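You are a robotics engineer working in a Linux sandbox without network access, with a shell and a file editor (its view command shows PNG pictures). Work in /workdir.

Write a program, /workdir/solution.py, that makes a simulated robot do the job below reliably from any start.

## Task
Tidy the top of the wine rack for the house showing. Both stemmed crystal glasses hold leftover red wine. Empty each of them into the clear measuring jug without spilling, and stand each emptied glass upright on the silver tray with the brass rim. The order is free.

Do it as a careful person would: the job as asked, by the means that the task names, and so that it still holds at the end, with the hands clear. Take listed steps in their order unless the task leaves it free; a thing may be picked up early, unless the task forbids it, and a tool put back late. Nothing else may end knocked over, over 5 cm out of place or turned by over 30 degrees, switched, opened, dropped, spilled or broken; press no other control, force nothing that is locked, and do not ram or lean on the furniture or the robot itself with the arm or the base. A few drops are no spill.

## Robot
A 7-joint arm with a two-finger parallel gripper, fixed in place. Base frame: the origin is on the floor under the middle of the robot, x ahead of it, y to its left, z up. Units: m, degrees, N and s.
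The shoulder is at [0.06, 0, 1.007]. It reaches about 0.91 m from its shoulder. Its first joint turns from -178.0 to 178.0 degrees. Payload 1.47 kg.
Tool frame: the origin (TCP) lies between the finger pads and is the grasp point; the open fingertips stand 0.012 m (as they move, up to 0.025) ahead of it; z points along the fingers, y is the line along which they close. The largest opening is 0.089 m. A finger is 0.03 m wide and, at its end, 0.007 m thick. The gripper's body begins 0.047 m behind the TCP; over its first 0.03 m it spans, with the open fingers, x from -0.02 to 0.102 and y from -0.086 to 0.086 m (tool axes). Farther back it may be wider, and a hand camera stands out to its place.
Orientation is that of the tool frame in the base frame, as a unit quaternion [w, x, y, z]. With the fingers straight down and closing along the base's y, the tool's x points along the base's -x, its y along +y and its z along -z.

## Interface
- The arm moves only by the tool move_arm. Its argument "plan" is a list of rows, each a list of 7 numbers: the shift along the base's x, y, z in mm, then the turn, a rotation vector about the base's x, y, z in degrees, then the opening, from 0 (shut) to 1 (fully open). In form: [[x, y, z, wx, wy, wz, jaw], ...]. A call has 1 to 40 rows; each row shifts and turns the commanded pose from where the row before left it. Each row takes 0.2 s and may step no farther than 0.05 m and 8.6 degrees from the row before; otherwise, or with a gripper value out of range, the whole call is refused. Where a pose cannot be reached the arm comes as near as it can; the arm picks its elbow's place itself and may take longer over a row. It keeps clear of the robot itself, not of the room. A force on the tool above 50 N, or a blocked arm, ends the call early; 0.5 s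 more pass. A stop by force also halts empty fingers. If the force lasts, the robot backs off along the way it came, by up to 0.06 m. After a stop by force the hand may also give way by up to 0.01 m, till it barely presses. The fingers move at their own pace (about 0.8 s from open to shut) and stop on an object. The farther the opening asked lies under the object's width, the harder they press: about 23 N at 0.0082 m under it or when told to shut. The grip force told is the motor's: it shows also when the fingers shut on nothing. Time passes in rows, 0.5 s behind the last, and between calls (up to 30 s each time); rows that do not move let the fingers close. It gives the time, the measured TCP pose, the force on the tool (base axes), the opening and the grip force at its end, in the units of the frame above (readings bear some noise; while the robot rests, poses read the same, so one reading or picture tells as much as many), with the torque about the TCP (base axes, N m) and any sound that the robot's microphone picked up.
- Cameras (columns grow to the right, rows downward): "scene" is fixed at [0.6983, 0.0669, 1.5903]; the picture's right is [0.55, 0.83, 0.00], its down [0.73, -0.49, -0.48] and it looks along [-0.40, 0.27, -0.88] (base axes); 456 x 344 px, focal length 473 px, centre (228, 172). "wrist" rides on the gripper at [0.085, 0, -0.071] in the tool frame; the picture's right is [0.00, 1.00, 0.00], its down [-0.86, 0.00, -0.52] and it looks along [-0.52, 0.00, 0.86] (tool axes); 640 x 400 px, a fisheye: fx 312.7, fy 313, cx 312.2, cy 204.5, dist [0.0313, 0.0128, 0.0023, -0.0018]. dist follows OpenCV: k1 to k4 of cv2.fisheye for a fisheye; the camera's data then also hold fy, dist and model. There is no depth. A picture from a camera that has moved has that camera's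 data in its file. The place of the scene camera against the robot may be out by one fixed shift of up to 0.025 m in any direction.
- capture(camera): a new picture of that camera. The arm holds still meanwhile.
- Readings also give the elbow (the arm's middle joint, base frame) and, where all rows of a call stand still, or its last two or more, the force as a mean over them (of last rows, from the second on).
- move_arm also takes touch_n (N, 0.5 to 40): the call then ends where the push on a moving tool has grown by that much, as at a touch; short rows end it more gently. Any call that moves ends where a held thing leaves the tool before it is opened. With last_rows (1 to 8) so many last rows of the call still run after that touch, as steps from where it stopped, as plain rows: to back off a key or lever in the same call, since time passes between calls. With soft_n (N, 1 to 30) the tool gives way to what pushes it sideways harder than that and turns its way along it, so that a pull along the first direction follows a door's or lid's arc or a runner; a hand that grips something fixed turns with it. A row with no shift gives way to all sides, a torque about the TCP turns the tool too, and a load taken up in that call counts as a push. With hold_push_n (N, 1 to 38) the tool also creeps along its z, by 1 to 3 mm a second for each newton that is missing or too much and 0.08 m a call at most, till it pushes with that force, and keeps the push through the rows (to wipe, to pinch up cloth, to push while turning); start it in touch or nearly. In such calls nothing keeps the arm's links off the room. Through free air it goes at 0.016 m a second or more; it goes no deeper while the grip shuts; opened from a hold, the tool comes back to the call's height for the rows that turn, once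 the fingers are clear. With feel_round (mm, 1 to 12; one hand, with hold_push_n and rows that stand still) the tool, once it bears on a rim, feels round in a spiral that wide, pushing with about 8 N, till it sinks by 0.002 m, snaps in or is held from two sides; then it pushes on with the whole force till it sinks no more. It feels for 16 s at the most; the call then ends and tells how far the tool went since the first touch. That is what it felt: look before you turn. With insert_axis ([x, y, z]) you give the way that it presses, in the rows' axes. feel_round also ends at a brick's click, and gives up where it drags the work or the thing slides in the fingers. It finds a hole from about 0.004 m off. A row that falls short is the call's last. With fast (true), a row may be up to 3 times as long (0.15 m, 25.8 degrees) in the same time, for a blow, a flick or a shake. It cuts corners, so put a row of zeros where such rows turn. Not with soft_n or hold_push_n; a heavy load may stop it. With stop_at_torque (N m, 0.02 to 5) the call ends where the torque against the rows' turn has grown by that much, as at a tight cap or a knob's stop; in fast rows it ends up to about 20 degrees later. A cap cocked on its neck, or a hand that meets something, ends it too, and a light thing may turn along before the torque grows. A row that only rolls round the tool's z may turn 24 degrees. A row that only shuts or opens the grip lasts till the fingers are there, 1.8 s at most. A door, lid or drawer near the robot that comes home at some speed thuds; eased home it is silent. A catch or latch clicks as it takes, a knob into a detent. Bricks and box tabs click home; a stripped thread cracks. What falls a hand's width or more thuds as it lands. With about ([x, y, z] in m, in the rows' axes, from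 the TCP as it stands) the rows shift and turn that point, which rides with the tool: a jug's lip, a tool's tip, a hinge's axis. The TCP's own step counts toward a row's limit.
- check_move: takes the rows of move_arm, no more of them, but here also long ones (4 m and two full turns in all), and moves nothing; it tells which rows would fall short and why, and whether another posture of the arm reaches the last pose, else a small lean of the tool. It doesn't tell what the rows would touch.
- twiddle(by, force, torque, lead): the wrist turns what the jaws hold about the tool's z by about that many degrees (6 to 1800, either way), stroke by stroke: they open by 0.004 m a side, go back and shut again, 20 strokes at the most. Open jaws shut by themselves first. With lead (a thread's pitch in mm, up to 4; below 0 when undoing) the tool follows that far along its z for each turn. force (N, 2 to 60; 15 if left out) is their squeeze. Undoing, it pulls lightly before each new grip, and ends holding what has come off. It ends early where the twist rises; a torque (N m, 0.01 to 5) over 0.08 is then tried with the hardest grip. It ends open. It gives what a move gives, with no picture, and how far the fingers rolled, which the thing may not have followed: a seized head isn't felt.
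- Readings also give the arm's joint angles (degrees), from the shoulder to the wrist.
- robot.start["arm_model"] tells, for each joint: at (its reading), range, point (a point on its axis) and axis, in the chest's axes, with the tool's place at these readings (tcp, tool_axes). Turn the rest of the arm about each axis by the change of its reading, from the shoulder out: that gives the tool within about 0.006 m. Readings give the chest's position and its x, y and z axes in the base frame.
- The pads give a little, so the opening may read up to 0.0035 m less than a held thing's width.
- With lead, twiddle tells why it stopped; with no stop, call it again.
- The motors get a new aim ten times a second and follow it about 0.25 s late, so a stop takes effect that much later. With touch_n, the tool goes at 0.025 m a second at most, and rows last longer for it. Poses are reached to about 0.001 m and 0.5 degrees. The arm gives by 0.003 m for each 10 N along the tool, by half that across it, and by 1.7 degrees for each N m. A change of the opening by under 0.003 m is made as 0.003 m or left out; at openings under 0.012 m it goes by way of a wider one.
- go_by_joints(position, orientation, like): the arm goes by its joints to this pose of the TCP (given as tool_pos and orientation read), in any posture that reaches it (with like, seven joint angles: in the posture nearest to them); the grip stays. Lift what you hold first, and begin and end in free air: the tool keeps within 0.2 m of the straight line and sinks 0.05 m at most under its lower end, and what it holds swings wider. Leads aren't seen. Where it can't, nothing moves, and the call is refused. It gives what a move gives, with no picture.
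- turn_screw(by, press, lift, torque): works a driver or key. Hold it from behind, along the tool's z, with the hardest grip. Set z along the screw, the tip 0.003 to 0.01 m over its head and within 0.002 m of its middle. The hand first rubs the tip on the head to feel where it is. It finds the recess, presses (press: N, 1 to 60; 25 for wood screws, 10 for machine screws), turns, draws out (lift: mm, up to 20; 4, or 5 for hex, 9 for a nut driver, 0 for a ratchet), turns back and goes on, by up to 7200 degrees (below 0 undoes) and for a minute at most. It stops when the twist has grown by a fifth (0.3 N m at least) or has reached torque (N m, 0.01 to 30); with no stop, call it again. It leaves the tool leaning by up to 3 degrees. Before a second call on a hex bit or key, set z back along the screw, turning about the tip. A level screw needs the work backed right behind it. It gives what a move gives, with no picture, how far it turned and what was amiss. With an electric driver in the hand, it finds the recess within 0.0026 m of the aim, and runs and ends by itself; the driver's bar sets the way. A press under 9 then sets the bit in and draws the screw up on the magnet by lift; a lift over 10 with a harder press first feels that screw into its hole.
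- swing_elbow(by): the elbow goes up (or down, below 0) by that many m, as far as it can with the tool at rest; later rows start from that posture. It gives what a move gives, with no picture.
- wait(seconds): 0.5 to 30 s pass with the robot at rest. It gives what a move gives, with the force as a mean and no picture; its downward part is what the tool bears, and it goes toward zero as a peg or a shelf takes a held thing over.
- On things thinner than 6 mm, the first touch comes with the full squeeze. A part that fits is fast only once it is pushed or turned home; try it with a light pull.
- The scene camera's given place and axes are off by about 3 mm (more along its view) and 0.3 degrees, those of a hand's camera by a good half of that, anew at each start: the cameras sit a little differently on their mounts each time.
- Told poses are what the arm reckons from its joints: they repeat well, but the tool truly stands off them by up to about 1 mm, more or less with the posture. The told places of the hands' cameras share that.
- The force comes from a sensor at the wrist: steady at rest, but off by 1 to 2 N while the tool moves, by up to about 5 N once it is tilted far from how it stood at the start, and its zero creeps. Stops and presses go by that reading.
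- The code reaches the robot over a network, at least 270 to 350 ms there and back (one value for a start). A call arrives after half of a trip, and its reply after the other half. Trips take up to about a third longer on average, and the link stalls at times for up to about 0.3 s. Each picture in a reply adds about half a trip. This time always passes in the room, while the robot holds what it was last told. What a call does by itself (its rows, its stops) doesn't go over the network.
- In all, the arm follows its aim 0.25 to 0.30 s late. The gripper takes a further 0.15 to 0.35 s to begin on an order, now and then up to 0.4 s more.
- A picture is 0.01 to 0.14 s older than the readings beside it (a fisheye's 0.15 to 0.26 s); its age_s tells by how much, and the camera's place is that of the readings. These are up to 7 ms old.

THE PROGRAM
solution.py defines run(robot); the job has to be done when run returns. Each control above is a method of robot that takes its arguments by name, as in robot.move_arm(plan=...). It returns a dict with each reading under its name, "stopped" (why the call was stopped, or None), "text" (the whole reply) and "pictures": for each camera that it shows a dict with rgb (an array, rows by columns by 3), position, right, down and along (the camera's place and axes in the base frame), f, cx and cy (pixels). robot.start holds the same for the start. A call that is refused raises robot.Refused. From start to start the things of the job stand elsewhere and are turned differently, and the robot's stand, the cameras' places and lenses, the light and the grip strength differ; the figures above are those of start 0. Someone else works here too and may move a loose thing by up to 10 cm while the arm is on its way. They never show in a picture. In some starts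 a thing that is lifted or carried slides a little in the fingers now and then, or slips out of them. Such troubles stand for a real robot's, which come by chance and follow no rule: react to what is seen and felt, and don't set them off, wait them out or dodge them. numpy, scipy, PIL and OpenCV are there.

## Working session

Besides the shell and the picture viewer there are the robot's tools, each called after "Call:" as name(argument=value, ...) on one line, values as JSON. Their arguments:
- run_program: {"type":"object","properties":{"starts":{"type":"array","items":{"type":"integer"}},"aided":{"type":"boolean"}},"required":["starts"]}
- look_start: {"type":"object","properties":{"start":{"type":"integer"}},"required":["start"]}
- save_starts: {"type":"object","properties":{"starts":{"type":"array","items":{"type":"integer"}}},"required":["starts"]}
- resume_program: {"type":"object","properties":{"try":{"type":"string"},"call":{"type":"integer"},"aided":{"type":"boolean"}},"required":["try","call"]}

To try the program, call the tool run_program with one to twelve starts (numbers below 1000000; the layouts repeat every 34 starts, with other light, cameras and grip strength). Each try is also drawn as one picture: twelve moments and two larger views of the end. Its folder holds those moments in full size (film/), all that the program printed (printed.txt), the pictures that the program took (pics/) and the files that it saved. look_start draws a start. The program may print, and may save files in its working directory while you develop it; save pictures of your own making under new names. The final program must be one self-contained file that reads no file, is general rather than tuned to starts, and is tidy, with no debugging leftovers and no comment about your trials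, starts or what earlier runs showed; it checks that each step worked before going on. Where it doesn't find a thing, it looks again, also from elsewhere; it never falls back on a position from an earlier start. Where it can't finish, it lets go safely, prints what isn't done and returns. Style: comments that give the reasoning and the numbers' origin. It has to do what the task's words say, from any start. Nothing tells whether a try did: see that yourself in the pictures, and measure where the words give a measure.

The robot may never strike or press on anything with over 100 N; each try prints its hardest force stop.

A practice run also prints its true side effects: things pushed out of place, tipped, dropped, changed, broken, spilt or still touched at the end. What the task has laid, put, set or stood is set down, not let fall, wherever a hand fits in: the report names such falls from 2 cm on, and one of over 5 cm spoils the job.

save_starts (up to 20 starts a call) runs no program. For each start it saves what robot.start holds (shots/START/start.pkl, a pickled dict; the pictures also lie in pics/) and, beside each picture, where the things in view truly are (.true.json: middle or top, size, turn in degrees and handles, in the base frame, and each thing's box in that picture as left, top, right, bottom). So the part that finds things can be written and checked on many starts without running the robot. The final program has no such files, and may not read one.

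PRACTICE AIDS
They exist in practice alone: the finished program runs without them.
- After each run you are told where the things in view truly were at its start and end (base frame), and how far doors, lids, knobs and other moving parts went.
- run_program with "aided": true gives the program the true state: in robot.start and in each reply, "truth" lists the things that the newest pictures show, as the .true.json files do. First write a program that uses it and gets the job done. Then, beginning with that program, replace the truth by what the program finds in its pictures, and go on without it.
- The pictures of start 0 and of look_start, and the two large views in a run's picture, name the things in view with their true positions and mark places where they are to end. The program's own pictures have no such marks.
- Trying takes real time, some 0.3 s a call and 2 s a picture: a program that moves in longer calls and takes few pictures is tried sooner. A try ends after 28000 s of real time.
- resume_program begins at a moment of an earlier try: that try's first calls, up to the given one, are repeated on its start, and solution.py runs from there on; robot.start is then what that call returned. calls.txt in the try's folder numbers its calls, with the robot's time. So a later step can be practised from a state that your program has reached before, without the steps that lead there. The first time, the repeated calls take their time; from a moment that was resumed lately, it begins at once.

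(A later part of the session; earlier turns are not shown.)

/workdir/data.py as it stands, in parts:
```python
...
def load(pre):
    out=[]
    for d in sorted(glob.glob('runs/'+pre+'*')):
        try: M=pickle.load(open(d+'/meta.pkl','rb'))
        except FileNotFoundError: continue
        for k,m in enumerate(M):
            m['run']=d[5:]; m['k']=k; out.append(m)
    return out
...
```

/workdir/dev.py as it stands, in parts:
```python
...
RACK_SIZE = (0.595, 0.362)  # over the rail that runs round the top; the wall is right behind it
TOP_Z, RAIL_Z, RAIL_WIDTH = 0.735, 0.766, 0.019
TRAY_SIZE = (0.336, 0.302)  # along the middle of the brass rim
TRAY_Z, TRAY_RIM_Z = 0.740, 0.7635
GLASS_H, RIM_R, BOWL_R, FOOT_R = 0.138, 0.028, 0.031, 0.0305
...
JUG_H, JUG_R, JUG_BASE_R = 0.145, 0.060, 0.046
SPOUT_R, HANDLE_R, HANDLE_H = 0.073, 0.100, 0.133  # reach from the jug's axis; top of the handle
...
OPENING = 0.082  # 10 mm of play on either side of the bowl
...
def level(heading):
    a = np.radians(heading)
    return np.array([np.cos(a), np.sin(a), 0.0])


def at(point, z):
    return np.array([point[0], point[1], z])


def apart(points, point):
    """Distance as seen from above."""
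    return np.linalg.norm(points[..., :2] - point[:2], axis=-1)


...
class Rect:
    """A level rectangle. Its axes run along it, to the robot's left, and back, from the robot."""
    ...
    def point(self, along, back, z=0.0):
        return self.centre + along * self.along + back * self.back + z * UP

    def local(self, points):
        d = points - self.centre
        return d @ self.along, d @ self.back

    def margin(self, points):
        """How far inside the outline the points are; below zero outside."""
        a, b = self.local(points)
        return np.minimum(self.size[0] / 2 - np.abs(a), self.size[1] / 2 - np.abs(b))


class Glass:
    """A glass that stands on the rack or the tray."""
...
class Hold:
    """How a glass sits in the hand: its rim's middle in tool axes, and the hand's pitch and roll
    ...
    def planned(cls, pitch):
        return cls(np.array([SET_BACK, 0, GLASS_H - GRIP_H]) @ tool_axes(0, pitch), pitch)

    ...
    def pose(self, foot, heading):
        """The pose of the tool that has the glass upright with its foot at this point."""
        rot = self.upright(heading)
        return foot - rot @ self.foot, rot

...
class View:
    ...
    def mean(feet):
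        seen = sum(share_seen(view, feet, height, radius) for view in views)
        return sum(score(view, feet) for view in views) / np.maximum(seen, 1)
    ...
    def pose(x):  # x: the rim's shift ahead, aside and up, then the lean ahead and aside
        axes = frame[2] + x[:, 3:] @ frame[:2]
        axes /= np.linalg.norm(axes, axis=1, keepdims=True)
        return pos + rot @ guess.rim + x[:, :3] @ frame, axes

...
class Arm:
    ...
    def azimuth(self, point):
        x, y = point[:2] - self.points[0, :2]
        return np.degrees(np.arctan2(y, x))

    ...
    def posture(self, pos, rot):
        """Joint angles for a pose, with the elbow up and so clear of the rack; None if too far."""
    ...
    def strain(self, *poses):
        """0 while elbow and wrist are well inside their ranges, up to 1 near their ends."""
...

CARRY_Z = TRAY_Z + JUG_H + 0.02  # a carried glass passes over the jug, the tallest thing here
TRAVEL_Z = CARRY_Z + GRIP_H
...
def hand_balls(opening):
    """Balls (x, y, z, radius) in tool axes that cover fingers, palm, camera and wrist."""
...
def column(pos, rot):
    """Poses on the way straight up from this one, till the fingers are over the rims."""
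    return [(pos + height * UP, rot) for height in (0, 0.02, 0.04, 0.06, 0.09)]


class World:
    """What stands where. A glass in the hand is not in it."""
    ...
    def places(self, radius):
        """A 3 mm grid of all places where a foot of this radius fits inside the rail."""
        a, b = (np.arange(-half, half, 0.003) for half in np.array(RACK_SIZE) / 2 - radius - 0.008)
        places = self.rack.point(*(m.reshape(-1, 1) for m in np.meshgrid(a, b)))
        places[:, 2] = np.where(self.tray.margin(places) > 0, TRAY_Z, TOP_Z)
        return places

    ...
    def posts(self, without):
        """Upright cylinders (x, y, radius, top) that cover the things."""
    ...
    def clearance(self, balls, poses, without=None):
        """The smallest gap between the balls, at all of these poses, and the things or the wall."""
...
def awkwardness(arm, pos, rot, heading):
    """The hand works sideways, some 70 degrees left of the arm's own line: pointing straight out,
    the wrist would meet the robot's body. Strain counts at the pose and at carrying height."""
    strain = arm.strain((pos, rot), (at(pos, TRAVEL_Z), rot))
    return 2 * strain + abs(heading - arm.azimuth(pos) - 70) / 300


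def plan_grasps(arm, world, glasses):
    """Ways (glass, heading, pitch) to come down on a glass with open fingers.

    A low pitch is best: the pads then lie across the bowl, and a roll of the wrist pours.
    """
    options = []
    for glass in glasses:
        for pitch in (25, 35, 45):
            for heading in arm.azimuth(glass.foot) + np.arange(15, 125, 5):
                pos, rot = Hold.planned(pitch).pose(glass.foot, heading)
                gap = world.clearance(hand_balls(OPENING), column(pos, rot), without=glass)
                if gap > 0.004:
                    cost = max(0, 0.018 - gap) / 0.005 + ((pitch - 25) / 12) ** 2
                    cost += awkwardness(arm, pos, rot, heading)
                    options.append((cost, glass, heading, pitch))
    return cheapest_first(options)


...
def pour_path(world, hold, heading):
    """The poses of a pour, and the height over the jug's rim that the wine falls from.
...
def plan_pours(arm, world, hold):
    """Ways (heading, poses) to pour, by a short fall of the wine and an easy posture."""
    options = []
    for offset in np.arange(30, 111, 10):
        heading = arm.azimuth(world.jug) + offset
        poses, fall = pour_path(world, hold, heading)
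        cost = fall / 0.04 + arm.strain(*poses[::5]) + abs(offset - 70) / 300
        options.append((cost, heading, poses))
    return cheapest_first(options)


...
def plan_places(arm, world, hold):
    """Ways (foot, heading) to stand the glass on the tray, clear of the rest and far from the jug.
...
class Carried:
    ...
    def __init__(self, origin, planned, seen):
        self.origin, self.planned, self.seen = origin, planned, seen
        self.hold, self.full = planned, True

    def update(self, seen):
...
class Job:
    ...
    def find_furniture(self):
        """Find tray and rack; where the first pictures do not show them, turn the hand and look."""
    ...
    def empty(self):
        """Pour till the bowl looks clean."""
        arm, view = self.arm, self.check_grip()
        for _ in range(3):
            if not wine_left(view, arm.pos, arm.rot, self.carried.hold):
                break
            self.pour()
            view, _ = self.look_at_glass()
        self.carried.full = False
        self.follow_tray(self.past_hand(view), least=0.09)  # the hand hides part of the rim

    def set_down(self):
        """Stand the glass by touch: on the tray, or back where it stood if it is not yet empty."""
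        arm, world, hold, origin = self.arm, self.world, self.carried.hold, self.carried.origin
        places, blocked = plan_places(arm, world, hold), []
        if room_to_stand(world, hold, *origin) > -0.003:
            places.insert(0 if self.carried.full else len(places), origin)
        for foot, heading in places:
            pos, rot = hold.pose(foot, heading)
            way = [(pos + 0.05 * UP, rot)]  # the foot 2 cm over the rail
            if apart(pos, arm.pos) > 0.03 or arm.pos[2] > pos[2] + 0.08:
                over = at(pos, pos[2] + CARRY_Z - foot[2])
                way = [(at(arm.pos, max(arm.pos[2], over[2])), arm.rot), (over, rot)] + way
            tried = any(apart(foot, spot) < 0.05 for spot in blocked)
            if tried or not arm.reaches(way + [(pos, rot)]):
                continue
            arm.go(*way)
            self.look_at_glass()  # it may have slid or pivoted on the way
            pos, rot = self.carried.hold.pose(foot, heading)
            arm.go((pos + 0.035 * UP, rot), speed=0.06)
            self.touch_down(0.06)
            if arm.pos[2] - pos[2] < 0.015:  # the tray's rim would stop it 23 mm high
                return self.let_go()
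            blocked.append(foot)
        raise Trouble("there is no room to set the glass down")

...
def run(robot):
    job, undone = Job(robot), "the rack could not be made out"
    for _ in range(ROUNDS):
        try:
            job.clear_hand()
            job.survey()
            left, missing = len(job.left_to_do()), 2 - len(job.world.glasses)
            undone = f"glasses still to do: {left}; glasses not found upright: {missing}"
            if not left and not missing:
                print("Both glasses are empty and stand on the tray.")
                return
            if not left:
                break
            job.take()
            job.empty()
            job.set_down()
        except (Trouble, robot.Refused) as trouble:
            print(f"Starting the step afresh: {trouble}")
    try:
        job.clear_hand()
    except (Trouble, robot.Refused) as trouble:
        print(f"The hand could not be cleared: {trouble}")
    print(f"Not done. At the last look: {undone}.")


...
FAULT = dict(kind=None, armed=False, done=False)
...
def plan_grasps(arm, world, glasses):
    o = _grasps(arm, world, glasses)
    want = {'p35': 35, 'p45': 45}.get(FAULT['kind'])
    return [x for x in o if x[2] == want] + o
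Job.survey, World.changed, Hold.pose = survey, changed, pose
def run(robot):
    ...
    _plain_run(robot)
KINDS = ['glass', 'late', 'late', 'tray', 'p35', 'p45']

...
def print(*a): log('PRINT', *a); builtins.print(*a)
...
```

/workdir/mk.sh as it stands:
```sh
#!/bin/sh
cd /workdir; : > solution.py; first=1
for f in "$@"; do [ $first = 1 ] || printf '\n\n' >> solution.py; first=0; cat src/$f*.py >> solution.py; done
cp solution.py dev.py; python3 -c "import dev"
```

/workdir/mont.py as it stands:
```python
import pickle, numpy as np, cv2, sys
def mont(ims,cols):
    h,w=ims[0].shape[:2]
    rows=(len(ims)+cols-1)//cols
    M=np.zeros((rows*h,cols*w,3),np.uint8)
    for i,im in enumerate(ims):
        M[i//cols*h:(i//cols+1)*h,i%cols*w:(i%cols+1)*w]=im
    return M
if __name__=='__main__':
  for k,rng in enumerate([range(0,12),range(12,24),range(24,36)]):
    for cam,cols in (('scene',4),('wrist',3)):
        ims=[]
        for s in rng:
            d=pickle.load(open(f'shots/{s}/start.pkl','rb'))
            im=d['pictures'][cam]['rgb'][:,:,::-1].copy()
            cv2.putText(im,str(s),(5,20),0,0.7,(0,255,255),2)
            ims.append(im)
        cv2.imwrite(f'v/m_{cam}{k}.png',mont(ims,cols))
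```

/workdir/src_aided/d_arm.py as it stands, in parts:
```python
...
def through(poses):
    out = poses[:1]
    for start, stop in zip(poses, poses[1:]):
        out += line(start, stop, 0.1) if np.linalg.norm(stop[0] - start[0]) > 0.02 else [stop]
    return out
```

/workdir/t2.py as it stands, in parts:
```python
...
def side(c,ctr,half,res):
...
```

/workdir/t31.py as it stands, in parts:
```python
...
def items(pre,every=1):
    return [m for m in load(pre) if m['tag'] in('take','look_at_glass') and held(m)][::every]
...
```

```bash
cd /workdir && grep -E "plan_|reaches|PRINT" runs/024_start4/log.txt | cut -c1-150; echo; grep -E "plan_|reaches|PRINT|fit_hold" runs/024_start12/log.txt | cut -c1-150; echo;  grep -h -A1 -B1 "stopped in row" runs/024_start{2,9,10}/log.txt | grep -v PRINT | cut -c1-220 | head -20
```

```text
PRINT FAULT p45
plan_grasps (0.2s) 85 [0.5629, 0.1275, 0.735] 84.254 45
plan_ease (0.0s) [0.005, 0.0, 0.0]
plan_pours (0.3s) 0
PRINT Starting the step afresh: there is no room to pour
plan_places (0.2s) 45 [0.3627, 0.4165, 0.74] 124.0174
plan_grasps (0.3s) 85 [0.5682, 0.1287, 0.735] 84.2361 45
plan_ease (0.0s) [0.0, 0.0, 0.0]
plan_pours (0.6s) 0
PRINT Starting the step afresh: there is no room to pour
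plan_places (0.2s) 45 [0.3627, 0.4165, 0.74] 124.0174
plan_grasps (0.2s) 85 [0.5686, 0.1283, 0.735] 84.1792 45
plan_ease (0.0s) [0.0, 0.0, 0.0]
plan_pours (0.4s) 0
PRINT Starting the step afresh: there is no room to pour
plan_places (0.2s) 45 [0.3627, 0.4165, 0.74] 124.0174
plan_grasps (0.4s) 85 [0.5688, 0.1185, 0.735] 83.1305 45
plan_ease (0.0s) [0.0019, 0.0046, 0.0]
plan_pours (0.4s) 1 54.5505
plan_places (0.1s) 45 [0.3607, 0.4132, 0.74] 123.979
plan_grasps (0.2s) 45 [0.5445, 0.2172, 0.735] 59.1688 45
plan_ease (0.0s) [0.005, 0.0, 0.0]
plan_pours (0.4s) 1 54.6306
plan_places (0.1s) 19 [0.4482, 0.3277, 0.74] 110.1921
PRINT Both glasses are empty and stand on the tray.

PRINT FAULT p45
plan_grasps (0.3s) 81 [0.5199, 0.1749, 0.735] 90.8297 45
fit_hold (0.7s) 1.4372 rim [1.0, 0.0, -2.3] dh -1.8 dpitch 6.7
plan_ease (0.0s) [0.0, 0.0, 0.0]
fit_hold (1.0s) 1.3388 rim [1.3, -0.3, -0.7] dh -1.2 dpitch 1.5
fit_hold (0.9s) 1.3831 rim [-3.1, -0.5, 1.6] dh 3.5 dpitch 2.0
plan_pours (0.6s) 2 57.0444
fit_hold (0.8s) 1.417 rim [1.0, -0.9, -0.4] dh -0.6 dpitch 2.2
fit_hold (0.8s) 1.7546 rim [-7.3, -2.1, 3.3] dh 7.0 dpitch -3.0
plan_places (0.2s) 45 [0.2777, 0.4512, 0.74] 134.2539
fit_hold (1.0s) 2.2806 rim [-0.4, -0.2, -0.3] dh -0.5 dpitch -6.0
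plan_grasps (0.1s) 53 [0.4598, 0.2533, 0.735] 97.3571 45
fit_hold (0.7s) 1.558 rim [1.1, 1.5, -1.2] dh -1.6 dpitch 0.2
plan_ease (0.0s) [0.0, 0.0, 0.0]
fit_hold (0.9s) 1.401 rim [-0.3, -1.6, 0.8] dh 0.8 dpitch -0.5
fit_hold (0.9s) 1.4274 rim [-3.2, -2.3, 1.8] dh 3.6 dpitch -0.4
plan_pours (0.4s) 2 57.0707
fit_hold (0.7s) 1.529 rim [1.1, -2.4, -0.9] dh -1.4 dpitch -0.0
fit_hold (0.9s) 2.3459 rim [0.5, -3.0, 0.2] dh -0.2 dpitch 0.3
plan_places (0.1s) 24 [0.3966, 0.4872, 0.74] 125.3711
fit_hold (0.8s) 2.4343 rim [0.0, -1.8, -1.3] dh -0.9 dpitch 0.6
PRINT Both glasses are empty and stand on the tray.

note (0.0s)   t21.3  [0.5007, 0.1601, 0.9196] [3.4, 17.5, -10.3, 119.1, 63.2, 84.6, -139.5] [0.1, 1.4, 0.5] 0.0821 0.0 []
note (0.0s)   t24.6 stopped in row 11: the force on the tool changed b [0.501, 0.1594, 0.8776] [2.7, 23.0, -9.4, 118.8, 64.5, 82.8, -143.7] [0.3, 1.9, 2.2] 0.0821 0.0 [] HELD [-68.0, -31.0, 29.0] 0
note (0.0s)   t27.9  [0.4997, 0.1598, 1.0152] [1.9, 8.4, -9.6, 115.8, 60.9, 90.5, -128.3] [0.0, 1.3, 0.4] 0.0821 0.0 []
--
note (0.0s)   t93.4  [0.2701, 0.4398, 0.885] [28.6, 27.3, 12.8, 111.5, 54.8, 80.0, -138.6] [0.0, 1.8, -0.2] 0.0605 26.3 [] HELD [-36.0, 0.0, 21.0] 1
note (0.0s)   t98.3 stopped in row 21: the force on the tool changed b [0.2706, 0.4401, 0.8488] [28.8, 31.8, 13.0, 111.1, 54.6, 77.2, -141.5] [-0.1, 1.7, 1.5] 0.0605 26.8 [] HELD [-35.0, -0.0, 21.0] 1
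note (0.0s)   t100.3  [0.2706, 0.4401, 0.8488] [28.8, 31.8, 13.0, 111.1, 54.6, 77.2, -141.5] [0.0, 1.8, 1.4] 0.0817 0.0 [] HELD [-35.0, -0.0, 21.0] 0
--
note (0.0s)   t165.3  [0.3567, 0.352, 0.8853] [24.5, 15.2, -0.8, 128.9, 69.9, 74.0, -142.7] [-0.4, 1.5, -0.4] 0.0605 27.9 [] HELD [-34.0, 0.0, 22.0] 1
note (0.0s)   t170.2 stopped in row 21: the force on the tool changed b [0.3563, 0.352, 0.8484] [24.3, 20.5, -0.2, 128.3, 71.4, 72.2, -147.1] [-0.2, 1.8, 1.2] 0.0605 28.1 [] HELD [-34.0, 1.0, 22.0] 0
note (0.0s)   t172.1  [0.3563, 0.352, 0.8484] [24.3, 20.5, -0.2, 128.3, 71.4, 72.2, -147.1] [-0.2, 1.7, 1.0] 0.0817 0.0 [] HELD [-34.0, -0.0, 22.0] 0
--
note (0.0s)   t19.8  [0.5902, 0.1753, 0.9204] [-4.1, 25.8, 0.9, 107.4, 68.2, 75.9, -131.5] [-0.1, 0.2, -0.6] 0.082 0.1 []
note (0.0s)   t22.6 stopped in row 8: the force on the tool changed by [0.5904, 0.1754, 0.8928] [-4.3, 28.9, 1.3, 107.3, 68.8, 74.7, -134.1] [-1.0, -0.4, 0.4] 0.082 0.2 []
note (0.0s)   t25.6  [0.5905, 0.1755, 1.0151] [-5.1, 17.5, 1.3, 104.4, 65.8, 80.6, -121.2] [-0.3, 0.6, -0.6] 0.082 0.1 []
--
note (0.0s)   t89.6  [0.3398, 0.5282, 0.8851] [23.6, 36.2, 23.3, 101.2, 60.8, 63.7, -128.5] [0.3, 1.0, -1.2] 0.0604 27.0 [] HELD [-34.0, 0.0, 24.0] 1
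note (0.0s)   t94.5 stopped in row 20: the force on the tool changed b [0.3394, 0.529, 0.8496] [25.1, 40.3, 21.9, 100.5, 61.6, 62.2, -131.8] [-0.3, 0.9, -0.3] 0.0604 27.1 [] HELD [-35.0, 0.0, 24.0] 0
note (0.0s)   t96.6  [0.3393, 0.529, 0.8496] [25.1, 40.3, 21.8, 100.4, 61.6, 62.3, -131.7] [-0.2, 0.7, -0.2] 0.0816 0.0 [] HELD [-35.0, 0.0, 23.0] 0
--
```

```bash
cd /workdir && ./mk.sh a_ b_ c_ d_ e_ f_ && cat > t40.py <<'EOF'
import pickle, json, sys, glob, numpy as np
from dev import *
class R: pass
rng=np.random.default_rng(int(sys.argv[1])); from collections import Counter; C=Counter()
for s in range(int(sys.argv[1]),32,2):
    r=R(); r.start=pickle.load(open(f'shots/{s}/start.pkl','rb')); arm=Arm(r)
    job=Job.__new__(Job); job.robot=r; job.arm=arm; job.world=job.carried=None
    w=job.find_furniture()
    tr=[]
    for f in glob.glob(f'shots/{s}/**/*.true.json',recursive=True):
        t=json.load(open(f)); t=t if isinstance(t,list) else t.get('things',t); tr+=t
    gl={tuple(np.round(t['centre'],3)) for t in tr if 'glass' in t['name']}
    jug=[t for t in tr if 'jug' in t['name']][0]
    for k in range(10):
        w.jug=at(np.array(jug['centre']),TOP_Z); w.glasses=[Glass(at(np.array(g),TOP_Z),True) for g in gl]
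        w.handles=[rng.uniform(0,360)] if k<5 else [jug.get('turn',jug.get('yaw',0))]
        if k<5:
            p=w.places(JUG_BASE_R+0.012); ok=(apart(p,w.jug)<0.1)&(w.tray.margin(p)<-JUG_BASE_R-0.005)
            for g in w.glasses: ok&=apart(p,g.foot)>JUG_R+BOWL_R+0.005
            if not ok.any(): continue
            w.jug=p[ok][rng.integers(ok.sum())]
        else:
            g=w.glasses[k%2]; p=w.places(FOOT_R+0.012); ok=(apart(p,g.foot)<0.1)&(w.tray.margin(p)<-FOOT_R-0.005)&(apart(p,w.jug)>JUG_R+BOWL_R+0.005)&(apart(p,w.glasses[1-k%2].foot)>2*BOWL_R+0.005)
            g.foot=p[ok][rng.integers(ok.sum())]
        for _ in range(50):
            po=w.posts(None)[3:]
            if all((np.linalg.norm(po[:,:2]-g.foot[:2],axis=1)-po[:,2]).min()>BOWL_R for g in w.glasses) and w.rack.local(w.jug+HANDLE_R*level(w.handles[0]))[1]<RACK_SIZE[1]/2: break
            w.handles=[rng.uniform(0,360)]
        pour={p:len(plan_pours(arm,w,Hold.planned(p))) for p in (25,35,45)}
        res=[]
        while w.glasses:
            o=plan_grasps(arm,w,w.glasses)
            if not o: res.append('NONE'); break
            res.append((o[0][2], 'ok' if pour[o[0][2]] else 'NOPOUR' + ('(alt)' if any(pour[x[2]] for x in o) else '')))
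            if res[-1]!=(25,'ok'): pass
            w.glasses.remove(o[0][0])
        C[('jug' if k<5 else 'glass',)+tuple(res)]+=1
        if 'NONE' in res or not pour[25]: print(s,k,res,pour,'jug',np.round(w.rack.local(w.jug),3),round(w.handles[0]-w.rack.heading)%360,[np.round(w.rack.local(g.foot),3) for g in w.glasses],flush=True)
for k,v in C.most_common(): print(v,k)
EOF
python3 -c "
import json,glob
f=glob.glob('shots/0/**/*.true.json',recursive=True)[0]; print(open(f).read()[:600])"
(OMP_NUM_THREADS=1 timeout 560 python3 t40.py 0 > v/s0.txt 2>&1 &  OMP_NUM_THREADS=1 timeout 560 python3 t40.py 1 > v/s1.txt 2>&1; wait); cat v/s0.txt v/s1.txt | cut -c1-200
```

```text
{"time_s": 0.0, "things": [{"name": "crystal wine glass", "centre": [0.461, 0.232, 0.804], "size": [0.062, 0.062, 0.138], "yaw": 135.0, "tilt": 0, "foot_top_z": [0.735, 0.873], "box": [297, 155, 340, 228]}, {"name": "measuring jug", "centre": [0.581, 0.373, 0.807], "size": [0.173, 0.12, 0.145], "yaw": -47.0, "tilt": 0, "foot_top_z": [0.735, 0.88], "handles": [[0.635, 0.314, 0.815]], "box": [354, 202, 449, 298]}, {"name": "brass-rimmed tray", "top": [0.341, 0.515, 0.74], "size": [0.3, 0.26], "yaw": 135.0}, {"name": "crystal wine glass", "centre": [0.442, 0.319, 0.804], "size": [0.062, 0.062, 0.
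0 2 [(25, 'ok'), 'NONE'] {25: 4, 35: 3, 45: 2} jug [-0.183  0.023] 231 [array([-0.101, -0.063])]
4 5 ['NONE'] {25: 2, 35: 2, 45: 1} jug [-0.207  0.048] 113 [array([-0.158, -0.089]), array([-0.223, -0.073])]
14 6 [(25, 'ok'), 'NONE'] {25: 4, 35: 3, 45: 3} jug [-0.144  0.059] 213 [array([-0.103, -0.031])]
16 6 [(25, 'ok'), 'NONE'] {25: 3, 35: 3, 45: 2} jug [-0.199  0.081] 195 [array([-0.127,  0.017])]
18 2 [(25, 'ok'), 'NONE'] {25: 3, 35: 2, 45: 1} jug [-0.177  0.08 ] 87 [array([-0.113, -0.037])]
18 3 [(25, 'ok'), 'NONE'] {25: 4, 35: 3, 45: 2} jug [-0.198  0.044] 231 [array([-0.113, -0.037])]
18 6 ['NONE'] {25: 2, 35: 1, 45: 0} jug [-0.162  0.1  ] 168 [array([-0.178,  0.005]), array([-0.113, -0.037])]
20 5 ['NONE'] {25: 3, 35: 2, 45: 1} jug [-0.239  0.047] 157 [array([-0.19, -0.09]), array([-0.247, -0.052])]
20 7 ['NONE'] {25: 3, 35: 2, 45: 1} jug [-0.239  0.047] 329 [array([-0.19, -0.09]), array([-0.247, -0.052])]
22 4 [(25, 'ok'), 'NONE'] {25: 3, 35: 2, 45: 1} jug [-0.207  0.002] 11 [array([-0.144, -0.071])]
26 9 [(25, 'ok'), 'NONE'] {25: 2, 35: 1, 45: 1} jug [-0.214  0.037] 90 [array([-0.151, -0.046])]
30 9 [(25, 'ok'), 'NONE'] {25: 3, 35: 2, 45: 1} jug [-0.193  0.062] 90 [array([-0.139, -0.028])]
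76 ('jug', (25, 'ok'), (25, 'ok'))
72 ('glass', (25, 'ok'), (25, 'ok'))
4 ('jug', (25, 'ok'), 'NONE')
4 ('glass', 'NONE')
4 ('glass', (25, 'ok'), 'NONE')
9 2 [(25, 'NOPOUR'), (25, 'NOPOUR')] {25: 0, 35: 0, 45: 0} jug [-0.211  0.113] 49 []
9 6 ['NONE'] {25: 2, 35: 1, 45: 0} jug [-0.207  0.052] 160 [array([-0.232, -0.046]), array([-0.175, -0.091])]
11 8 [(25, 'ok'), 'NONE'] {25: 3, 35: 2, 45: 1} jug [-0.224  0.073] 90 [array([-0.178, -0.052])]
11 9 ['NONE'] {25: 3, 35: 2, 45: 1} jug [-0.224  0.073] 326 [array([-0.174, -0.065]), array([-0.238, -0.043])]
15 7 [(25, 'ok'), 'NONE'] {25: 2, 35: 1, 45: 1} jug [-0.241  0.064] 90 [array([-0.187, -0.037])]
17 2 [(25, 'ok'), 'NONE'] {25: 5, 35: 4, 45: 3} jug [-0.189  0.008] 339 [array([-0.117, -0.066])]
19 8 [(25, 'ok'), 'NONE'] {25: 4, 35: 3, 45: 2} jug [-0.192  0.047] 90 [array([-0.148, -0.043])]
25 6 [(25, 'ok'), 'NONE'] {25: 2, 35: 1, 45: 0} jug [-0.156  0.077] 90 [array([-0.106, -0.013])]
27 0 [(25, 'ok'), 'NONE'] {25: 4, 35: 3, 45: 2} jug [-0.186  0.017] 253 [array([-0.122, -0.054])]
29 4 [(25, 'ok'), 'NONE'] {25: 3, 35: 3, 45: 2} jug [-0.201 -0.001] 216 [array([-0.1  , -0.061])]
76 ('jug', (25, 'ok'), (25, 'ok'))
74 ('glass', (25, 'ok'), (25, 'ok'))
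4 ('glass', (25, 'ok'), 'NONE')
3 ('jug', (25, 'ok'), 'NONE')
2 ('glass', 'NONE')
1 ('jug', (25, 'NOPOUR'), (25, 'NOPOUR'))
```

```bash
cd /workdir && cat > t41.py <<'EOF'
# build and store a set of rearranged worlds
import pickle, json, sys, glob, numpy as np
from dev import *
class R: pass
rng=np.random.default_rng(5); out=[]
for s in range(32):
    r=R(); r.start=pickle.load(open(f'shots/{s}/start.pkl','rb')); arm=Arm(r)
    job=Job.__new__(Job); job.robot=r; job.arm=arm; job.world=job.carried=None
    w=job.find_furniture()
    tr=[]
    for f in glob.glob(f'shots/{s}/**/*.true.json',recursive=True): tr+=json.load(open(f))['things']
    gl={tuple(np.round(t['centre'],3)) for t in tr if 'glass' in t['name']}
    jug=[t for t in tr if 'jug' in t['name']][0]
    st={k:v for k,v in r.start.items() if k!='pictures'}
    for k in range(20):
        w.jug=at(np.array(jug['centre']),TOP_Z); w.glasses=[Glass(at(np.array(g),TOP_Z),True) for g in gl]
        w.handles=[jug['yaw'] if k%4<2 else rng.uniform(0,360)]
        for _ in range(200):
            j0,g0=w.jug,[g.foot for g in w.glasses]
            d=rng.uniform(0.03,0.1)*level(rng.uniform(0,360))
            if k<10: w.jug=j0+d
            else: w.glasses[k%2].foot=g0[k%2]+d
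            po=w.posts(None)[2:]
            ok=all((np.linalg.norm(po[:,:2]-g.foot[:2],axis=1)-po[:,2]).min()>BOWL_R+0.005 and w.rack.margin(g.foot)>RAIL_WIDTH+FOOT_R and w.tray.margin(g.foot)<-FOOT_R-0.003 for g in w.glasses)
            ok&=apart(w.glasses[0].foot,w.glasses[1].foot)>2*BOWL_R+0.005 and w.rack.margin(w.jug)>RAIL_WIDTH+JUG_BASE_R and w.tray.margin(w.jug)<-JUG_BASE_R-0.005
            ok&=w.rack.local(w.jug+HANDLE_R*level(w.handles[0]))[1]<RACK_SIZE[1]/2
            if ok: out.append((s,k,st,(w.rack.centre,w.rack.heading),(w.tray.centre,w.tray.heading),w.jug.copy(),list(w.handles),[g.foot.copy() for g in w.glasses])); break
            w.jug=j0
            for g,f in zip(w.glasses,g0): g.foot=f
pickle.dump(out,open('v/worlds.pkl','wb')); print(len(out))
EOF
python3 t41.py && cat > t42.py <<'EOF'
import pickle, sys, numpy as np
from dev import *
from collections import Counter
class R: pass
def load(e):
    s,k,st,ra,tr,jug,h,gs=e; r=R(); r.start=st; w=World(Rect(*ra,RACK_SIZE),Rect(*tr,TRAY_SIZE)); w.jug=jug; w.handles=h; w.glasses=[Glass(g,True) for g in gs]; return Arm(r),w
def feas(arm,w,g,pitch,offs):
    for o in offs:
        heading=arm.azimuth(g.foot)+o
        pos,rot=Hold.planned(pitch).pose(g.foot,heading)
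        if w.clearance(hand_balls(OPENING),column(pos,rot),without=g)>0.004 and np.isfinite(awkwardness(arm,pos,rot,heading)): return True
def solv(arm,w,opts):
    gs=list(w.glasses)
    while w.glasses:
        g=next((g for g in w.glasses if any(feas(arm,w,g,p,o) for p,o in opts)),None)
        if g is None: w.glasses=gs; return False
        w.glasses=[x for x in w.glasses if x is not g]
    w.glasses=gs; return True
if __name__=='__main__':
    C=Counter(); A=np.arange(15,125,5); B=np.arange(-60,125,5)
    for e in pickle.load(open('v/worlds.pkl','rb'))[int(sys.argv[1])::2]:
        arm,w=load(e); C['n']+=1
        if solv(arm,w,[(25,A)]): C['25']+=1
        else:
            for name,opts in (('35',[(25,A),(35,A)]),('45',[(25,A),(35,A),(45,A)]),('45B',[(25,A),(45,B)]),('60',[(25,A),(60,A)]),('60B',[(25,A),(60,B)]),('70B',[(25,A),(70,B)]),('80B',[(25,A),(80,B)])):
                C[name]+=solv(arm,w,opts)
            C['hard']+=1
        if e[1]<10 and not plan_pours(arm,w,Hold.planned(25)): C['nopour']+=1; print(e[:2],np.round(w.rack.local(w.jug),3),np.round(w.jug,3),round(w.handles[0]))
    print(C)
EOF
(OMP_NUM_THREADS=1 timeout 500 python3 t42.py 0 > v/s0.txt 2>&1 &  OMP_NUM_THREADS=1 timeout 500 python3 t42.py 1 > v/s1.txt 2>&1; wait); cat v/s0.txt v/s1.txt | cut -c1-200
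```

```text
406
Counter({'n': 203, '25': 182, '70B': 21, '80B': 21, 'hard': 21, '60': 5, '60B': 5, '35': 0, '45': 0, '45B': 0})
Counter({'n': 203, '25': 183, '70B': 20, '80B': 20, 'hard': 20, '60B': 3, '60': 2, '35': 0, '45': 0, '45B': 0})
```

```bash
cd /workdir && cat > t43.py <<'EOF'
from t42 import *
E=pickle.load(open('v/worlds.pkl','rb')); A=np.arange(15,125,5); hard=[]; C=Counter()
for e in E:
    arm,w=load(e)
    if not solv(arm,w,[(25,A)]):
        hard.append(e)
        for p in (65,70,75,80):
            C[p]+=solv(arm,w,[(25,A),(p,A)])
        best={}
        for p in (65,70,75,80):
            g=[max(w.clearance(hand_balls(OPENING),column(*Hold.planned(p).pose(g.foot,arm.azimuth(g.foot)+o)),without=g) if np.isfinite(awkwardness(arm,*Hold.planned(p).pose(g.foot,arm.azimuth(g.foot)+o),arm.azimuth(g.foot)+o)) else -1 for o in A) for g in w.glasses]
            best[p]=round(min(g)*1e3)
        print(e[:2],best,end='; ')
pickle.dump(hard,open('v/hard.pkl','wb')); print(len(hard),C)
e=[e for e in E if e[0]==9][0]; arm,w=load(e); w.jug=w.rack.point(-0.211,0.113,TOP_Z); w.handles=[w.rack.heading+49]; h=Hold.planned(25)
print(w.jug)
for o in range(10,120,5):
    poses,fall=pour_path(w,h,arm.azimuth(w.jug)+o); print(o,round(fall,3),[round(arm.strain(p),1) for p in poses[::5]],np.round(arm.posture(*poses[-1])) if poses and arm.posture(*poses[-1]) is not None else None)
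EOF
timeout 550 python3 t43.py
```

```text
(0, 2) {65: -12, 70: -7, 75: -8, 80: -5}; (0, 11) {65: -2, 70: 6, 75: 6, 80: 7}; (1, 4) {65: -15, 70: -14, 75: -14, 80: -13}; (1, 12) {65: -11, 70: -7, 75: -4, 80: 0}; (1, 15) {65: -2, 70: -2, 75: -2, 80: -1}; (5, 8) {65: -8, 70: -5, 75: -1, 80: 3}; (5, 9) {65: -14, 70: -12, 75: -10, 80: -7}; (6, 4) {65: -12, 70: -10, 75: -8, 80: -6}; (6, 9) {65: -3, 70: -4, 75: -1, 80: 3}; (6, 16) {65: -14, 70: -11, 75: -10, 80: -9}; (8, 11) {65: 1, 70: 2, 75: 3, 80: 4}; (8, 15) {65: -5, 70: -5, 75: -4, 80: -3}; (8, 19) {65: 2, 70: 4, 75: 6, 80: 7}; (9, 12) {65: -8, 70: -7, 75: -7, 80: -9}; (9, 14) {65: -1, 70: 2, 75: 4, 80: 5}; (9, 18) {65: -4, 70: -4, 75: -3, 80: -2}; (11, 11) {65: 0, 70: 0, 75: 1, 80: 2}; (11, 15) {65: 0, 70: 1, 75: 0, 80: -1}; (11, 19) {65: -1, 70: 0, 75: 1, 80: 2}; (13, 17) {65: 4, 70: 3, 75: 5, 80: 5}; (18, 9) {65: -11, 70: -7, 75: -3, 80: 0}; (22, 12) {65: -12, 70: -10, 75: -8, 80: -5}; (23, 0) {65: -11, 70: -7, 75: -7, 80: -4}; (23, 1) {65: -13, 70: -11, 75: -9, 80: -7}; (23, 9) {65: -11, 70: -7, 75: -5, 80: -2}; (23, 10) {65: -2, 70: -2, 75: -4, 80: -6}; (23, 13) {65: -12, 70: -10, 75: -8, 80: -6}; (23, 18) {65: 0, 70: 3, 75: 4, 80: 2}; (24, 3) {65: 1, 70: 5, 75: 9, 80: 13}; (25, 12) {65: -10, 70: -10, 75: -8, 80: -5}; (25, 19) {65: 1, 70: 4, 75: 6, 80: 6}; (26, 11) {65: -4, 70: -4, 75: -4, 80: -6}; (26, 12) {65: -9, 70: -5, 75: -2, 80: -1}; (26, 19) {65: -12, 70: -11, 75: -10, 80: -8}; (27, 0) {65: 1, 70: 5, 75: 9, 80: 13}; (27, 4) {65: -2, 70: 2, 75: 6, 80: 10}; (28, 4) {65: -12, 70: -12, 75: -11, 80: -9}; (30, 5) {65: -14, 70: -13, 75: -12, 80: -11}; (30, 6) {65: -9, 70: -7, 75: -5, 80: -5}; (30, 9) {65: -10, 70: -9, 75: -8, 80: -5}; (30, 10) {65: 0, 70: 2, 75: 2, 80: 4}; 41 Counter({80: 21, 75: 19, 70: 15, 65: 8})
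[0.7181026  0.40170354 0.735     ]
10 0.061 [inf, np.float64(0.7), np.float64(0.2), 0, 0, 0] [ 17.  50.   0.  76. 102.  71.  -8.]
15 0.061 [np.float64(0.9), np.float64(0.5), np.float64(0.1), 0, 0, 0] [16. 54.  0. 70. 98. 76. -4.]
20 0.077 [np.float64(0.6), np.float64(0.3), 0, 0, 0, np.float64(0.1)] [15. 59.  0. 62. 94. 81. -1.]
25 0.087 [np.float64(0.4), np.float64(0.1), 0, 0, np.float64(0.1), np.float64(0.5)] [14. 65.  0. 51. 90. 86.  4.]
30 0.1 [np.float64(0.2), 0, 0, 0, np.float64(0.5), inf] [13. 75.  0. 34. 88. 92. 11.]
35 0.106 [0, 0, 0, np.float64(0.3), inf, inf] None
40 inf [] None
45 inf [] None
50 inf [] None
55 inf [] None
60 inf [] None
65 inf [] None
70 inf [] None
75 inf [] None
80 inf [] None
85 inf [] None
90 inf [] None
95 inf [] None
100 inf [] None
105 inf [] None
110 inf [] None
115 inf [] None
```

```bash
cd /workdir && python3 - <<'EOF'
def sub(path, old, new):
    s = open(path).read()
    assert s.count(old) == 1, (path, old, s.count(old))
    open(path, 'w').write(s.replace(old, new))

sub('src/e_plan.py', '''CARRY_Z = TRAY_Z + JUG_H''', '''POUR_PITCH = 25  # the pads lie across the bowl, and a roll of the wrist pours
STEEP_PITCH = 70  # the palm stays over the jug's rim, so only the fingers need room
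CARRY_Z = TRAY_Z + JUG_H''')
sub('src/e_plan.py', '''    A low pitch is best: the pads then lie across the bowl, and a roll of the wrist pours.
    """
    options = []
    for glass in glasses:
        for pitch in (25, 35, 45):
            for heading in arm.azimuth(glass.foot) + np.arange(15, 125, 5):
''', '''    Steep grips come last: they cannot pour, but fetch a hemmed-in glass out from any side.
    """
    options = []
    for glass in glasses:
        for pitch, rightmost in ((POUR_PITCH, 15), (STEEP_PITCH, -60)):
            for heading in arm.azimuth(glass.foot) + np.arange(rightmost, 125, 5):
''')
sub('src/e_plan.py', '''((pitch - 25) / 12) ** 2''', '''10 * (pitch == STEEP_PITCH)''')
sub('src/e_plan.py', '''np.arange(30, 111, 10)''', '''np.arange(20, 111, 10)''')
sub('src/f_job.py', '''        self.hold, self.full = planned, True
''', '''        self.hold, self.to_pour = planned, planned.pitch == POUR_PITCH
''')
sub('src/f_job.py', '''        self.carried.full = False
''', '''        self.carried.to_pour = False
''')
sub('src/f_job.py', '''"""Stand the glass by touch: on the tray, or back where it stood if it is not yet empty."""''',
 '''"""Stand the glass by touch: on the tray, or back where it stood if its pour fell through."""''')
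sub('src/f_job.py', '''0 if self.carried.full else''', '''0 if self.carried.to_pour else''')
sub('src/f_job.py', '''            job.empty()
''', '''            if job.carried.to_pour:  # else it waits on the tray, where there is room to take it anew
                job.empty()
''')
s=open('src/x_fault.py').read()
s=s.replace('''    want = {'p35': 35, 'p45': 45}.get(FAULT['kind'])
    return [x for x in o if x[2] == want] + o
''','''    if FAULT['kind'] != 'steep' or any(world.tray.margin(g.foot) > 0 for g in glasses): return [x for x in o if FAULT['kind'] != 'steep' or world.tray.margin(x[0].foot) > 0] + o
    st = [x for x in o if x[2] == STEEP_PITCH]; FAULT['rng'].shuffle(st); print('FAULT steep', round(st[0][1] - arm.azimuth(st[0][0].foot)))
    return st + o
''').replace("KINDS = ['glass', 'late', 'late', 'tray', 'p35', 'p45']","KINDS = ['steep']")
open('src/x_fault.py','w').write(s)
EOF
grep -n "\.full" src/f_job.py; ./mk.sh a_ b_ c_ d_ e_ f_; awk 'length>100' solution.py
cat > t44.py <<'EOF'
from t42 import *
import dev
C=Counter(); gaps=[]
for e in pickle.load(open('v/hard.pkl','rb')):
    arm,w=load(e); seq=''
    for _ in range(6):
        left=[g for g in w.glasses if g.full]
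        if not left: break
        o=plan_grasps(arm,w,left)
        if not o: seq+='!'; break
        g,h,p=o[0]; hold=Hold.planned(p)
        if p>30: gaps.append((round(1e3*w.clearance(hand_balls(OPENING),column(*hold.pose(g.foot,h)),without=g)),round(h-arm.azimuth(g.foot))))
        w.glasses.remove(g); seq+='P' if p<30 else 's'
        if p<30 and not plan_pours(arm,w,hold): seq+='?'
        pl=plan_places(arm,w,hold)
        if not pl: seq+='#'; break
        w.glasses.append(Glass(pl[0][0],p>30))
    C[seq]+=1
print(C,sorted(gaps))
EOF
timeout 500 python3 t44.py; ./mk.sh a_ b_ c_ d_ e_ f_ x_ z_
```

```text
98:        return [g for g in self.world.glasses if g.full or self.world.tray.margin(g.foot) < 0]
        """Stand the glass by touch: on the tray, or back where it stood if its pour fell through."""
            if job.carried.to_pour:  # else it waits on the tray, where there is room to take it anew
Counter({'PsP': 24, 'sPP': 17}) [(11, -45), (15, 120), (16, -10), (17, -50), (17, -45), (17, -45), (17, 115), (18, -55), (18, -50), (18, -35), (18, 110), (19, -55), (19, -55), (19, -50), (19, -50), (19, -50), (19, -45), (19, -45), (19, -45), (20, -60), (20, -60), (20, -55), (20, -45), (21, -60), (21, -55), (21, -35), (21, -25), (23, -60), (24, -60), (25, -60), (26, -60), (29, -60), (29, -60), (31, -60), (31, -60), (31, -60), (35, -60), (37, -60), (38, -60), (39, -60), (39, -60)]
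```

Call:
run_program(starts=[0,4,9,13,17,21,26,29], aided=true)

```text
start 0: the program ran to its end; ended at 126 s after 46 calls; force stops 0; side effects: none; picture: runs/025_start0/film.png
truly, at the start (base frame, m): crystal wine glass middle [0.461, 0.232, 0.804], turned 135.0 degrees; measuring jug middle [0.581, 0.373, 0.807], turned -47.0 degrees; brass-rimmed tray top [0.341, 0.515, 0.74], turned 135.0 degrees; crystal wine glass middle [0.442, 0.319, 0.804], turned 152.0 degrees
truly, at the end (base frame, m): crystal wine glass middle [0.255, 0.523, 0.808], turned 165.0 degrees; measuring jug middle [0.581, 0.373, 0.807], turned -47.0 degrees; brass-rimmed tray top [0.341, 0.515, 0.74], turned 135.0 degrees; crystal wine glass middle [0.375, 0.556, 0.808], turned -162.0 degrees
FAULT steep
FAULT steep 85
FAULT steep 45
Both glasses are empty and stand on the tray.

start 4: the program ran to its end; ended at 207 s after 74 calls; force stops 0; side effects: none; picture: runs/025_start4/film.png
truly, at the start (base frame, m): crystal wine glass middle [0.564, 0.129, 0.804], turned 135.0 degrees; measuring jug middle [0.678, 0.277, 0.807], turned -135.0 degrees; brass-rimmed tray top [0.444, 0.412, 0.74], turned 135.0 degrees; crystal wine glass middle [0.545, 0.216, 0.804], turned 152.0 degrees
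truly, at the end (base frame, m): crystal wine glass middle [0.363, 0.417, 0.808], turned 150.0 degrees; measuring jug middle [0.678, 0.277, 0.807], turned -135.0 degrees; brass-rimmed tray top [0.444, 0.412, 0.74], turned 135.0 degrees; crystal wine glass middle [0.449, 0.324, 0.808], turned -118.0 degrees; brass-rimmed tray middle [0.444, 0.412, 0.75], turned 135.0 degrees
FAULT steep
FAULT steep 110
FAULT steep 10
Both glasses are empty and stand on the tray.

start 9: the program ran to its end; ended at 206 s after 75 calls; force stops 0; side effects: none; picture: runs/025_start9/film.png
truly, at the start (base frame, m): crystal wine glass middle [0.568, 0.196, 0.804], turned 135.0 degrees; measuring jug middle [0.672, 0.361, 0.807], turned -65.0 degrees; brass-rimmed tray top [0.422, 0.523, 0.74], turned 130.0 degrees; crystal wine glass middle [0.549, 0.283, 0.804], turned 152.0 degrees
truly, at the end (base frame, m): crystal wine glass middle [0.413, 0.444, 0.808], turned 141.0 degrees; measuring jug middle [0.672, 0.361, 0.807], turned -65.0 degrees; brass-rimmed tray top [0.422, 0.523, 0.74], turned 130.0 degrees; crystal wine glass middle [0.337, 0.537, 0.808], turned -50.0 degrees
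FAULT steep
FAULT steep -55
FAULT steep 80
Both glasses are empty and stand on the tray.

start 13: the program ran to its end; ended at 169 s after 62 calls; force stops 0; side effects: none; picture: runs/025_start13/film.png
truly, at the start (base frame, m): crystal wine glass middle [0.525, 0.164, 0.804], turned 62.0 degrees; measuring jug middle [0.62, 0.292, 0.807], turned -116.0 degrees; brass-rimmed tray top [0.335, 0.45, 0.74], turned 135.0 degrees; crystal wine glass middle [0.436, 0.254, 0.804], turned 152.0 degrees
truly, at the end (base frame, m): crystal wine glass middle [0.253, 0.457, 0.808], turned 150.0 degrees; measuring jug middle [0.62, 0.292, 0.807], turned -116.0 degrees; brass-rimmed tray top [0.335, 0.45, 0.74], turned 135.0 degrees; crystal wine glass middle [0.373, 0.492, 0.808], turned -125.0 degrees
FAULT steep
FAULT steep 45
FAULT steep 115
Starting the step afresh: the glass has slid in the fingers
FAULT steep 25
Both glasses are empty and stand on the tray.

start 17: the program ran to its end; ended at 156 s after 57 calls; force stops 0; side effects: none; picture: runs/025_start17/film.png
truly, at the start (base frame, m): crystal wine glass middle [0.525, 0.216, 0.804], turned -26.0 degrees; measuring jug middle [0.576, 0.374, 0.807], turned 132.0 degrees; brass-rimmed tray top [0.334, 0.522, 0.74], turned 135.0 degrees; crystal wine glass middle [0.435, 0.326, 0.804], turned 152.0 degrees
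truly, at the end (base frame, m): crystal wine glass middle [0.248, 0.53, 0.808], turned 99.0 degrees; measuring jug middle [0.576, 0.374, 0.807], turned 132.0 degrees; brass-rimmed tray top [0.334, 0.522, 0.74], turned 135.0 degrees; crystal wine glass middle [0.365, 0.569, 0.808], turned -68.0 degrees
FAULT steep
FAULT steep -10
FAULT steep 95
Starting the step afresh: the glass is not between the fingers
FAULT steep -50
Both glasses are empty and stand on the tray.

start 21: the program ran to its end; ended at 204 s after 74 calls; force stops 0; side effects: none; picture: runs/025_start21/film.png
truly, at the start (base frame, m): crystal wine glass middle [0.626, 0.241, 0.804], turned -163.0 degrees; measuring jug middle [0.675, 0.392, 0.807], turned -135.0 degrees; brass-rimmed tray top [0.441, 0.526, 0.74], turned 135.0 degrees; crystal wine glass middle [0.542, 0.33, 0.804], turned 152.0 degrees
truly, at the end (base frame, m): crystal wine glass middle [0.445, 0.442, 0.808], turned -173.0 degrees; measuring jug middle [0.675, 0.392, 0.807], turned -135.0 degrees; brass-rimmed tray top [0.441, 0.526, 0.74], turned 135.0 degrees; crystal wine glass middle [0.358, 0.53, 0.808], turned -131.0 degrees
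FAULT steep
FAULT steep 20
FAULT steep 105
Both glasses are empty and stand on the tray.

start 26: the program ran to its end; ended at 198 s after 74 calls; force stops 0; side effects: none; picture: runs/025_start26/film.png
truly, at the start (base frame, m): crystal wine glass middle [0.531, 0.244, 0.804], turned 56.0 degrees; measuring jug middle [0.641, 0.358, 0.807], turned -135.0 degrees; brass-rimmed tray top [0.371, 0.556, 0.74], turned 135.0 degrees; crystal wine glass middle [0.467, 0.322, 0.804], turned -45.0 degrees
truly, at the end (base frame, m): crystal wine glass middle [0.291, 0.562, 0.808], turned 91.0 degrees; measuring jug middle [0.641, 0.358, 0.807], turned -135.0 degrees; brass-rimmed tray top [0.371, 0.556, 0.74], turned 135.0 degrees; crystal wine glass middle [0.373, 0.477, 0.808], turned 3.0 degrees
FAULT steep
FAULT steep 75
FAULT steep 40
Both glasses are empty and stand on the tray.

start 29: the program ran to its end; ended at 209 s after 74 calls; force stops 0; side effects: none; picture: runs/025_start29/film.png
truly, at the start (base frame, m): crystal wine glass middle [0.59, 0.204, 0.804], turned 66.0 degrees; measuring jug middle [0.682, 0.365, 0.807], turned -140.0 degrees; brass-rimmed tray top [0.402, 0.525, 0.74], turned 135.0 degrees; crystal wine glass middle [0.503, 0.329, 0.804], turned 152.0 degrees
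truly, at the end (base frame, m): crystal wine glass middle [0.403, 0.445, 0.808], turned 95.0 degrees; measuring jug middle [0.682, 0.365, 0.807], turned -140.0 degrees; brass-rimmed tray top [0.402, 0.525, 0.74], turned 135.0 degrees; crystal wine glass middle [0.32, 0.533, 0.808], turned -76.0 degrees
FAULT steep
FAULT steep -35
FAULT steep 70
Both glasses are empty and stand on the tray.
```

```bash
cd /workdir && cat > t45.py <<'EOF'
import cv2,sys,glob,os,numpy as np
from mont import mont
ims=[]
for d in sorted(glob.glob('runs/'+sys.argv[1]+'*')):
    f=sorted(glob.glob(d+'/pics/*_wrist.png'))[-2]
    im=cv2.imread(f); im=np.clip(im*(115/im.mean()),0,255).astype(np.uint8)[0:240,80:480]
    cv2.putText(im,d.split('start')[-1],(5,20),0,0.6,(0,255,255),2); ims.append(im)
cv2.imwrite('v/a.png',mont(ims,4))
EOF
python3 t45.py 025; grep -h -E "find_things|fit_hold" runs/025_start0/log.txt runs/025_start17/log.txt runs/025_start13/log.txt| cut -c1-170
```

```text
find_things (3.0s) [0.5677, 0.3802, 0.735] [316] [0.4572, 0.2301, 0.735] True [0.4405, 0.3196, 0.735] True
fit_hold (0.9s) 1.3079 rim [2.5, -0.2, 0.2] dh -0.6 dpitch 0.3
fit_hold (1.0s) 1.1004 rim [-0.6, -1.3, 1.1] dh 1.1 dpitch -1.1
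fit_hold (1.1s) 1.0706 rim [-2.2, -1.9, 2.3] dh 2.7 dpitch -2.1
find_things (3.0s) [0.5677, 0.3806, 0.735] [316] [0.4408, 0.3195, 0.735] True [0.2529, 0.5229, 0.74] False
fit_hold (1.0s) 1.2657 rim [2.3, -0.0, -0.4] dh -1.1 dpitch -0.0
fit_hold (0.9s) 1.1174 rim [0.8, -0.9, 0.1] dh -0.2 dpitch 0.0
fit_hold (0.9s) 0.9497 rim [-0.4, -2.2, 1.6] dh 1.2 dpitch -4.8
find_things (3.0s) [0.568, 0.3813, 0.735] [316] [0.3737, 0.5553, 0.74] False [0.2527, 0.5232, 0.74] False
find_things (3.1s) [0.581, 0.3624, 0.735] [128, 132, 188, 192, 196, 200, 204, 208] [0.5229, 0.216, 0.735] True [0.4317, 0.3275, 0.735] True
fit_hold (0.9s) 1.523 rim [2.7, 1.0, 4.1] dh 3.1 dpitch 1.3
fit_hold (1.2s) 1.4848 rim [-0.1, -1.0, 0.1] dh 0.2 dpitch 0.9
fit_hold (0.9s) 1.4168 rim [-0.2, -3.0, 1.4] dh 1.0 dpitch -2.7
find_things (3.1s) [0.5809, 0.3637, 0.735] [132] [0.4331, 0.3284, 0.735] True [0.2472, 0.5296, 0.74] False
fit_hold (0.8s) 0.9502 rim [0.4, 0.4, 4.2] dh 3.9 dpitch 0.6
find_things (2.9s) [0.5806, 0.3628, 0.735] [128, 132, 192, 196, 200, 204] [0.4329, 0.3284, 0.735] True [0.247, 0.5297, 0.74] False
fit_hold (1.0s) 1.399 rim [2.0, -0.1, 3.7] dh 2.7 dpitch -0.0
fit_hold (0.9s) 1.3319 rim [0.0, 0.3, 0.3] dh 0.4 dpitch 1.1
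fit_hold (1.1s) 1.0958 rim [-0.6, -1.8, 1.5] dh 1.2 dpitch -3.9
find_things (2.9s) [0.5806, 0.3626, 0.735] [128, 132, 192, 196, 200, 204] [0.3628, 0.5679, 0.74] False [0.2471, 0.5291, 0.74] False
find_things (3.0s) [0.6242, 0.307, 0.735] [244] [0.434, 0.258, 0.735] True [0.5217, 0.1672, 0.735] True
fit_hold (1.0s) 1.3452 rim [3.0, 0.3, -0.0] dh -0.9 dpitch 0.9
fit_hold (1.0s) 1.3589 rim [0.3, -1.9, -0.0] dh 0.0 dpitch 0.9
fit_hold (1.0s) 0.894 rim [8.0, 0.1, -1.5] dh -1.6 dpitch 8.3
find_things (3.2s) [0.6233, 0.3063, 0.735] [244] [0.4337, 0.2579, 0.735] True [0.2506, 0.46, 0.74] False
fit_hold (1.0s) 1.0193 rim [3.8, 1.0, -0.0] dh -1.2 dpitch 0.6
fit_hold (1.0s) 0.9799 rim [0.4, -1.2, 0.0] dh -0.1 dpitch 0.2
find_things (2.7s) [0.6238, 0.3067, 0.735] [244] [0.4328, 0.257, 0.735] True [0.2519, 0.4611, 0.74] False
fit_hold (1.0s) 1.1969 rim [3.3, 0.9, -0.6] dh -1.4 dpitch 2.1
fit_hold (0.9s) 1.2168 rim [-0.0, -2.6, 0.2] dh 0.2 dpitch -0.0
fit_hold (1.0s) 0.8677 rim [5.1, 0.5, -1.4] dh -3.5 dpitch -2.9
find_things (3.0s) [0.6239, 0.3064, 0.735] [244] [0.3711, 0.4941, 0.74] False [0.2518, 0.4602, 0.74] False
```

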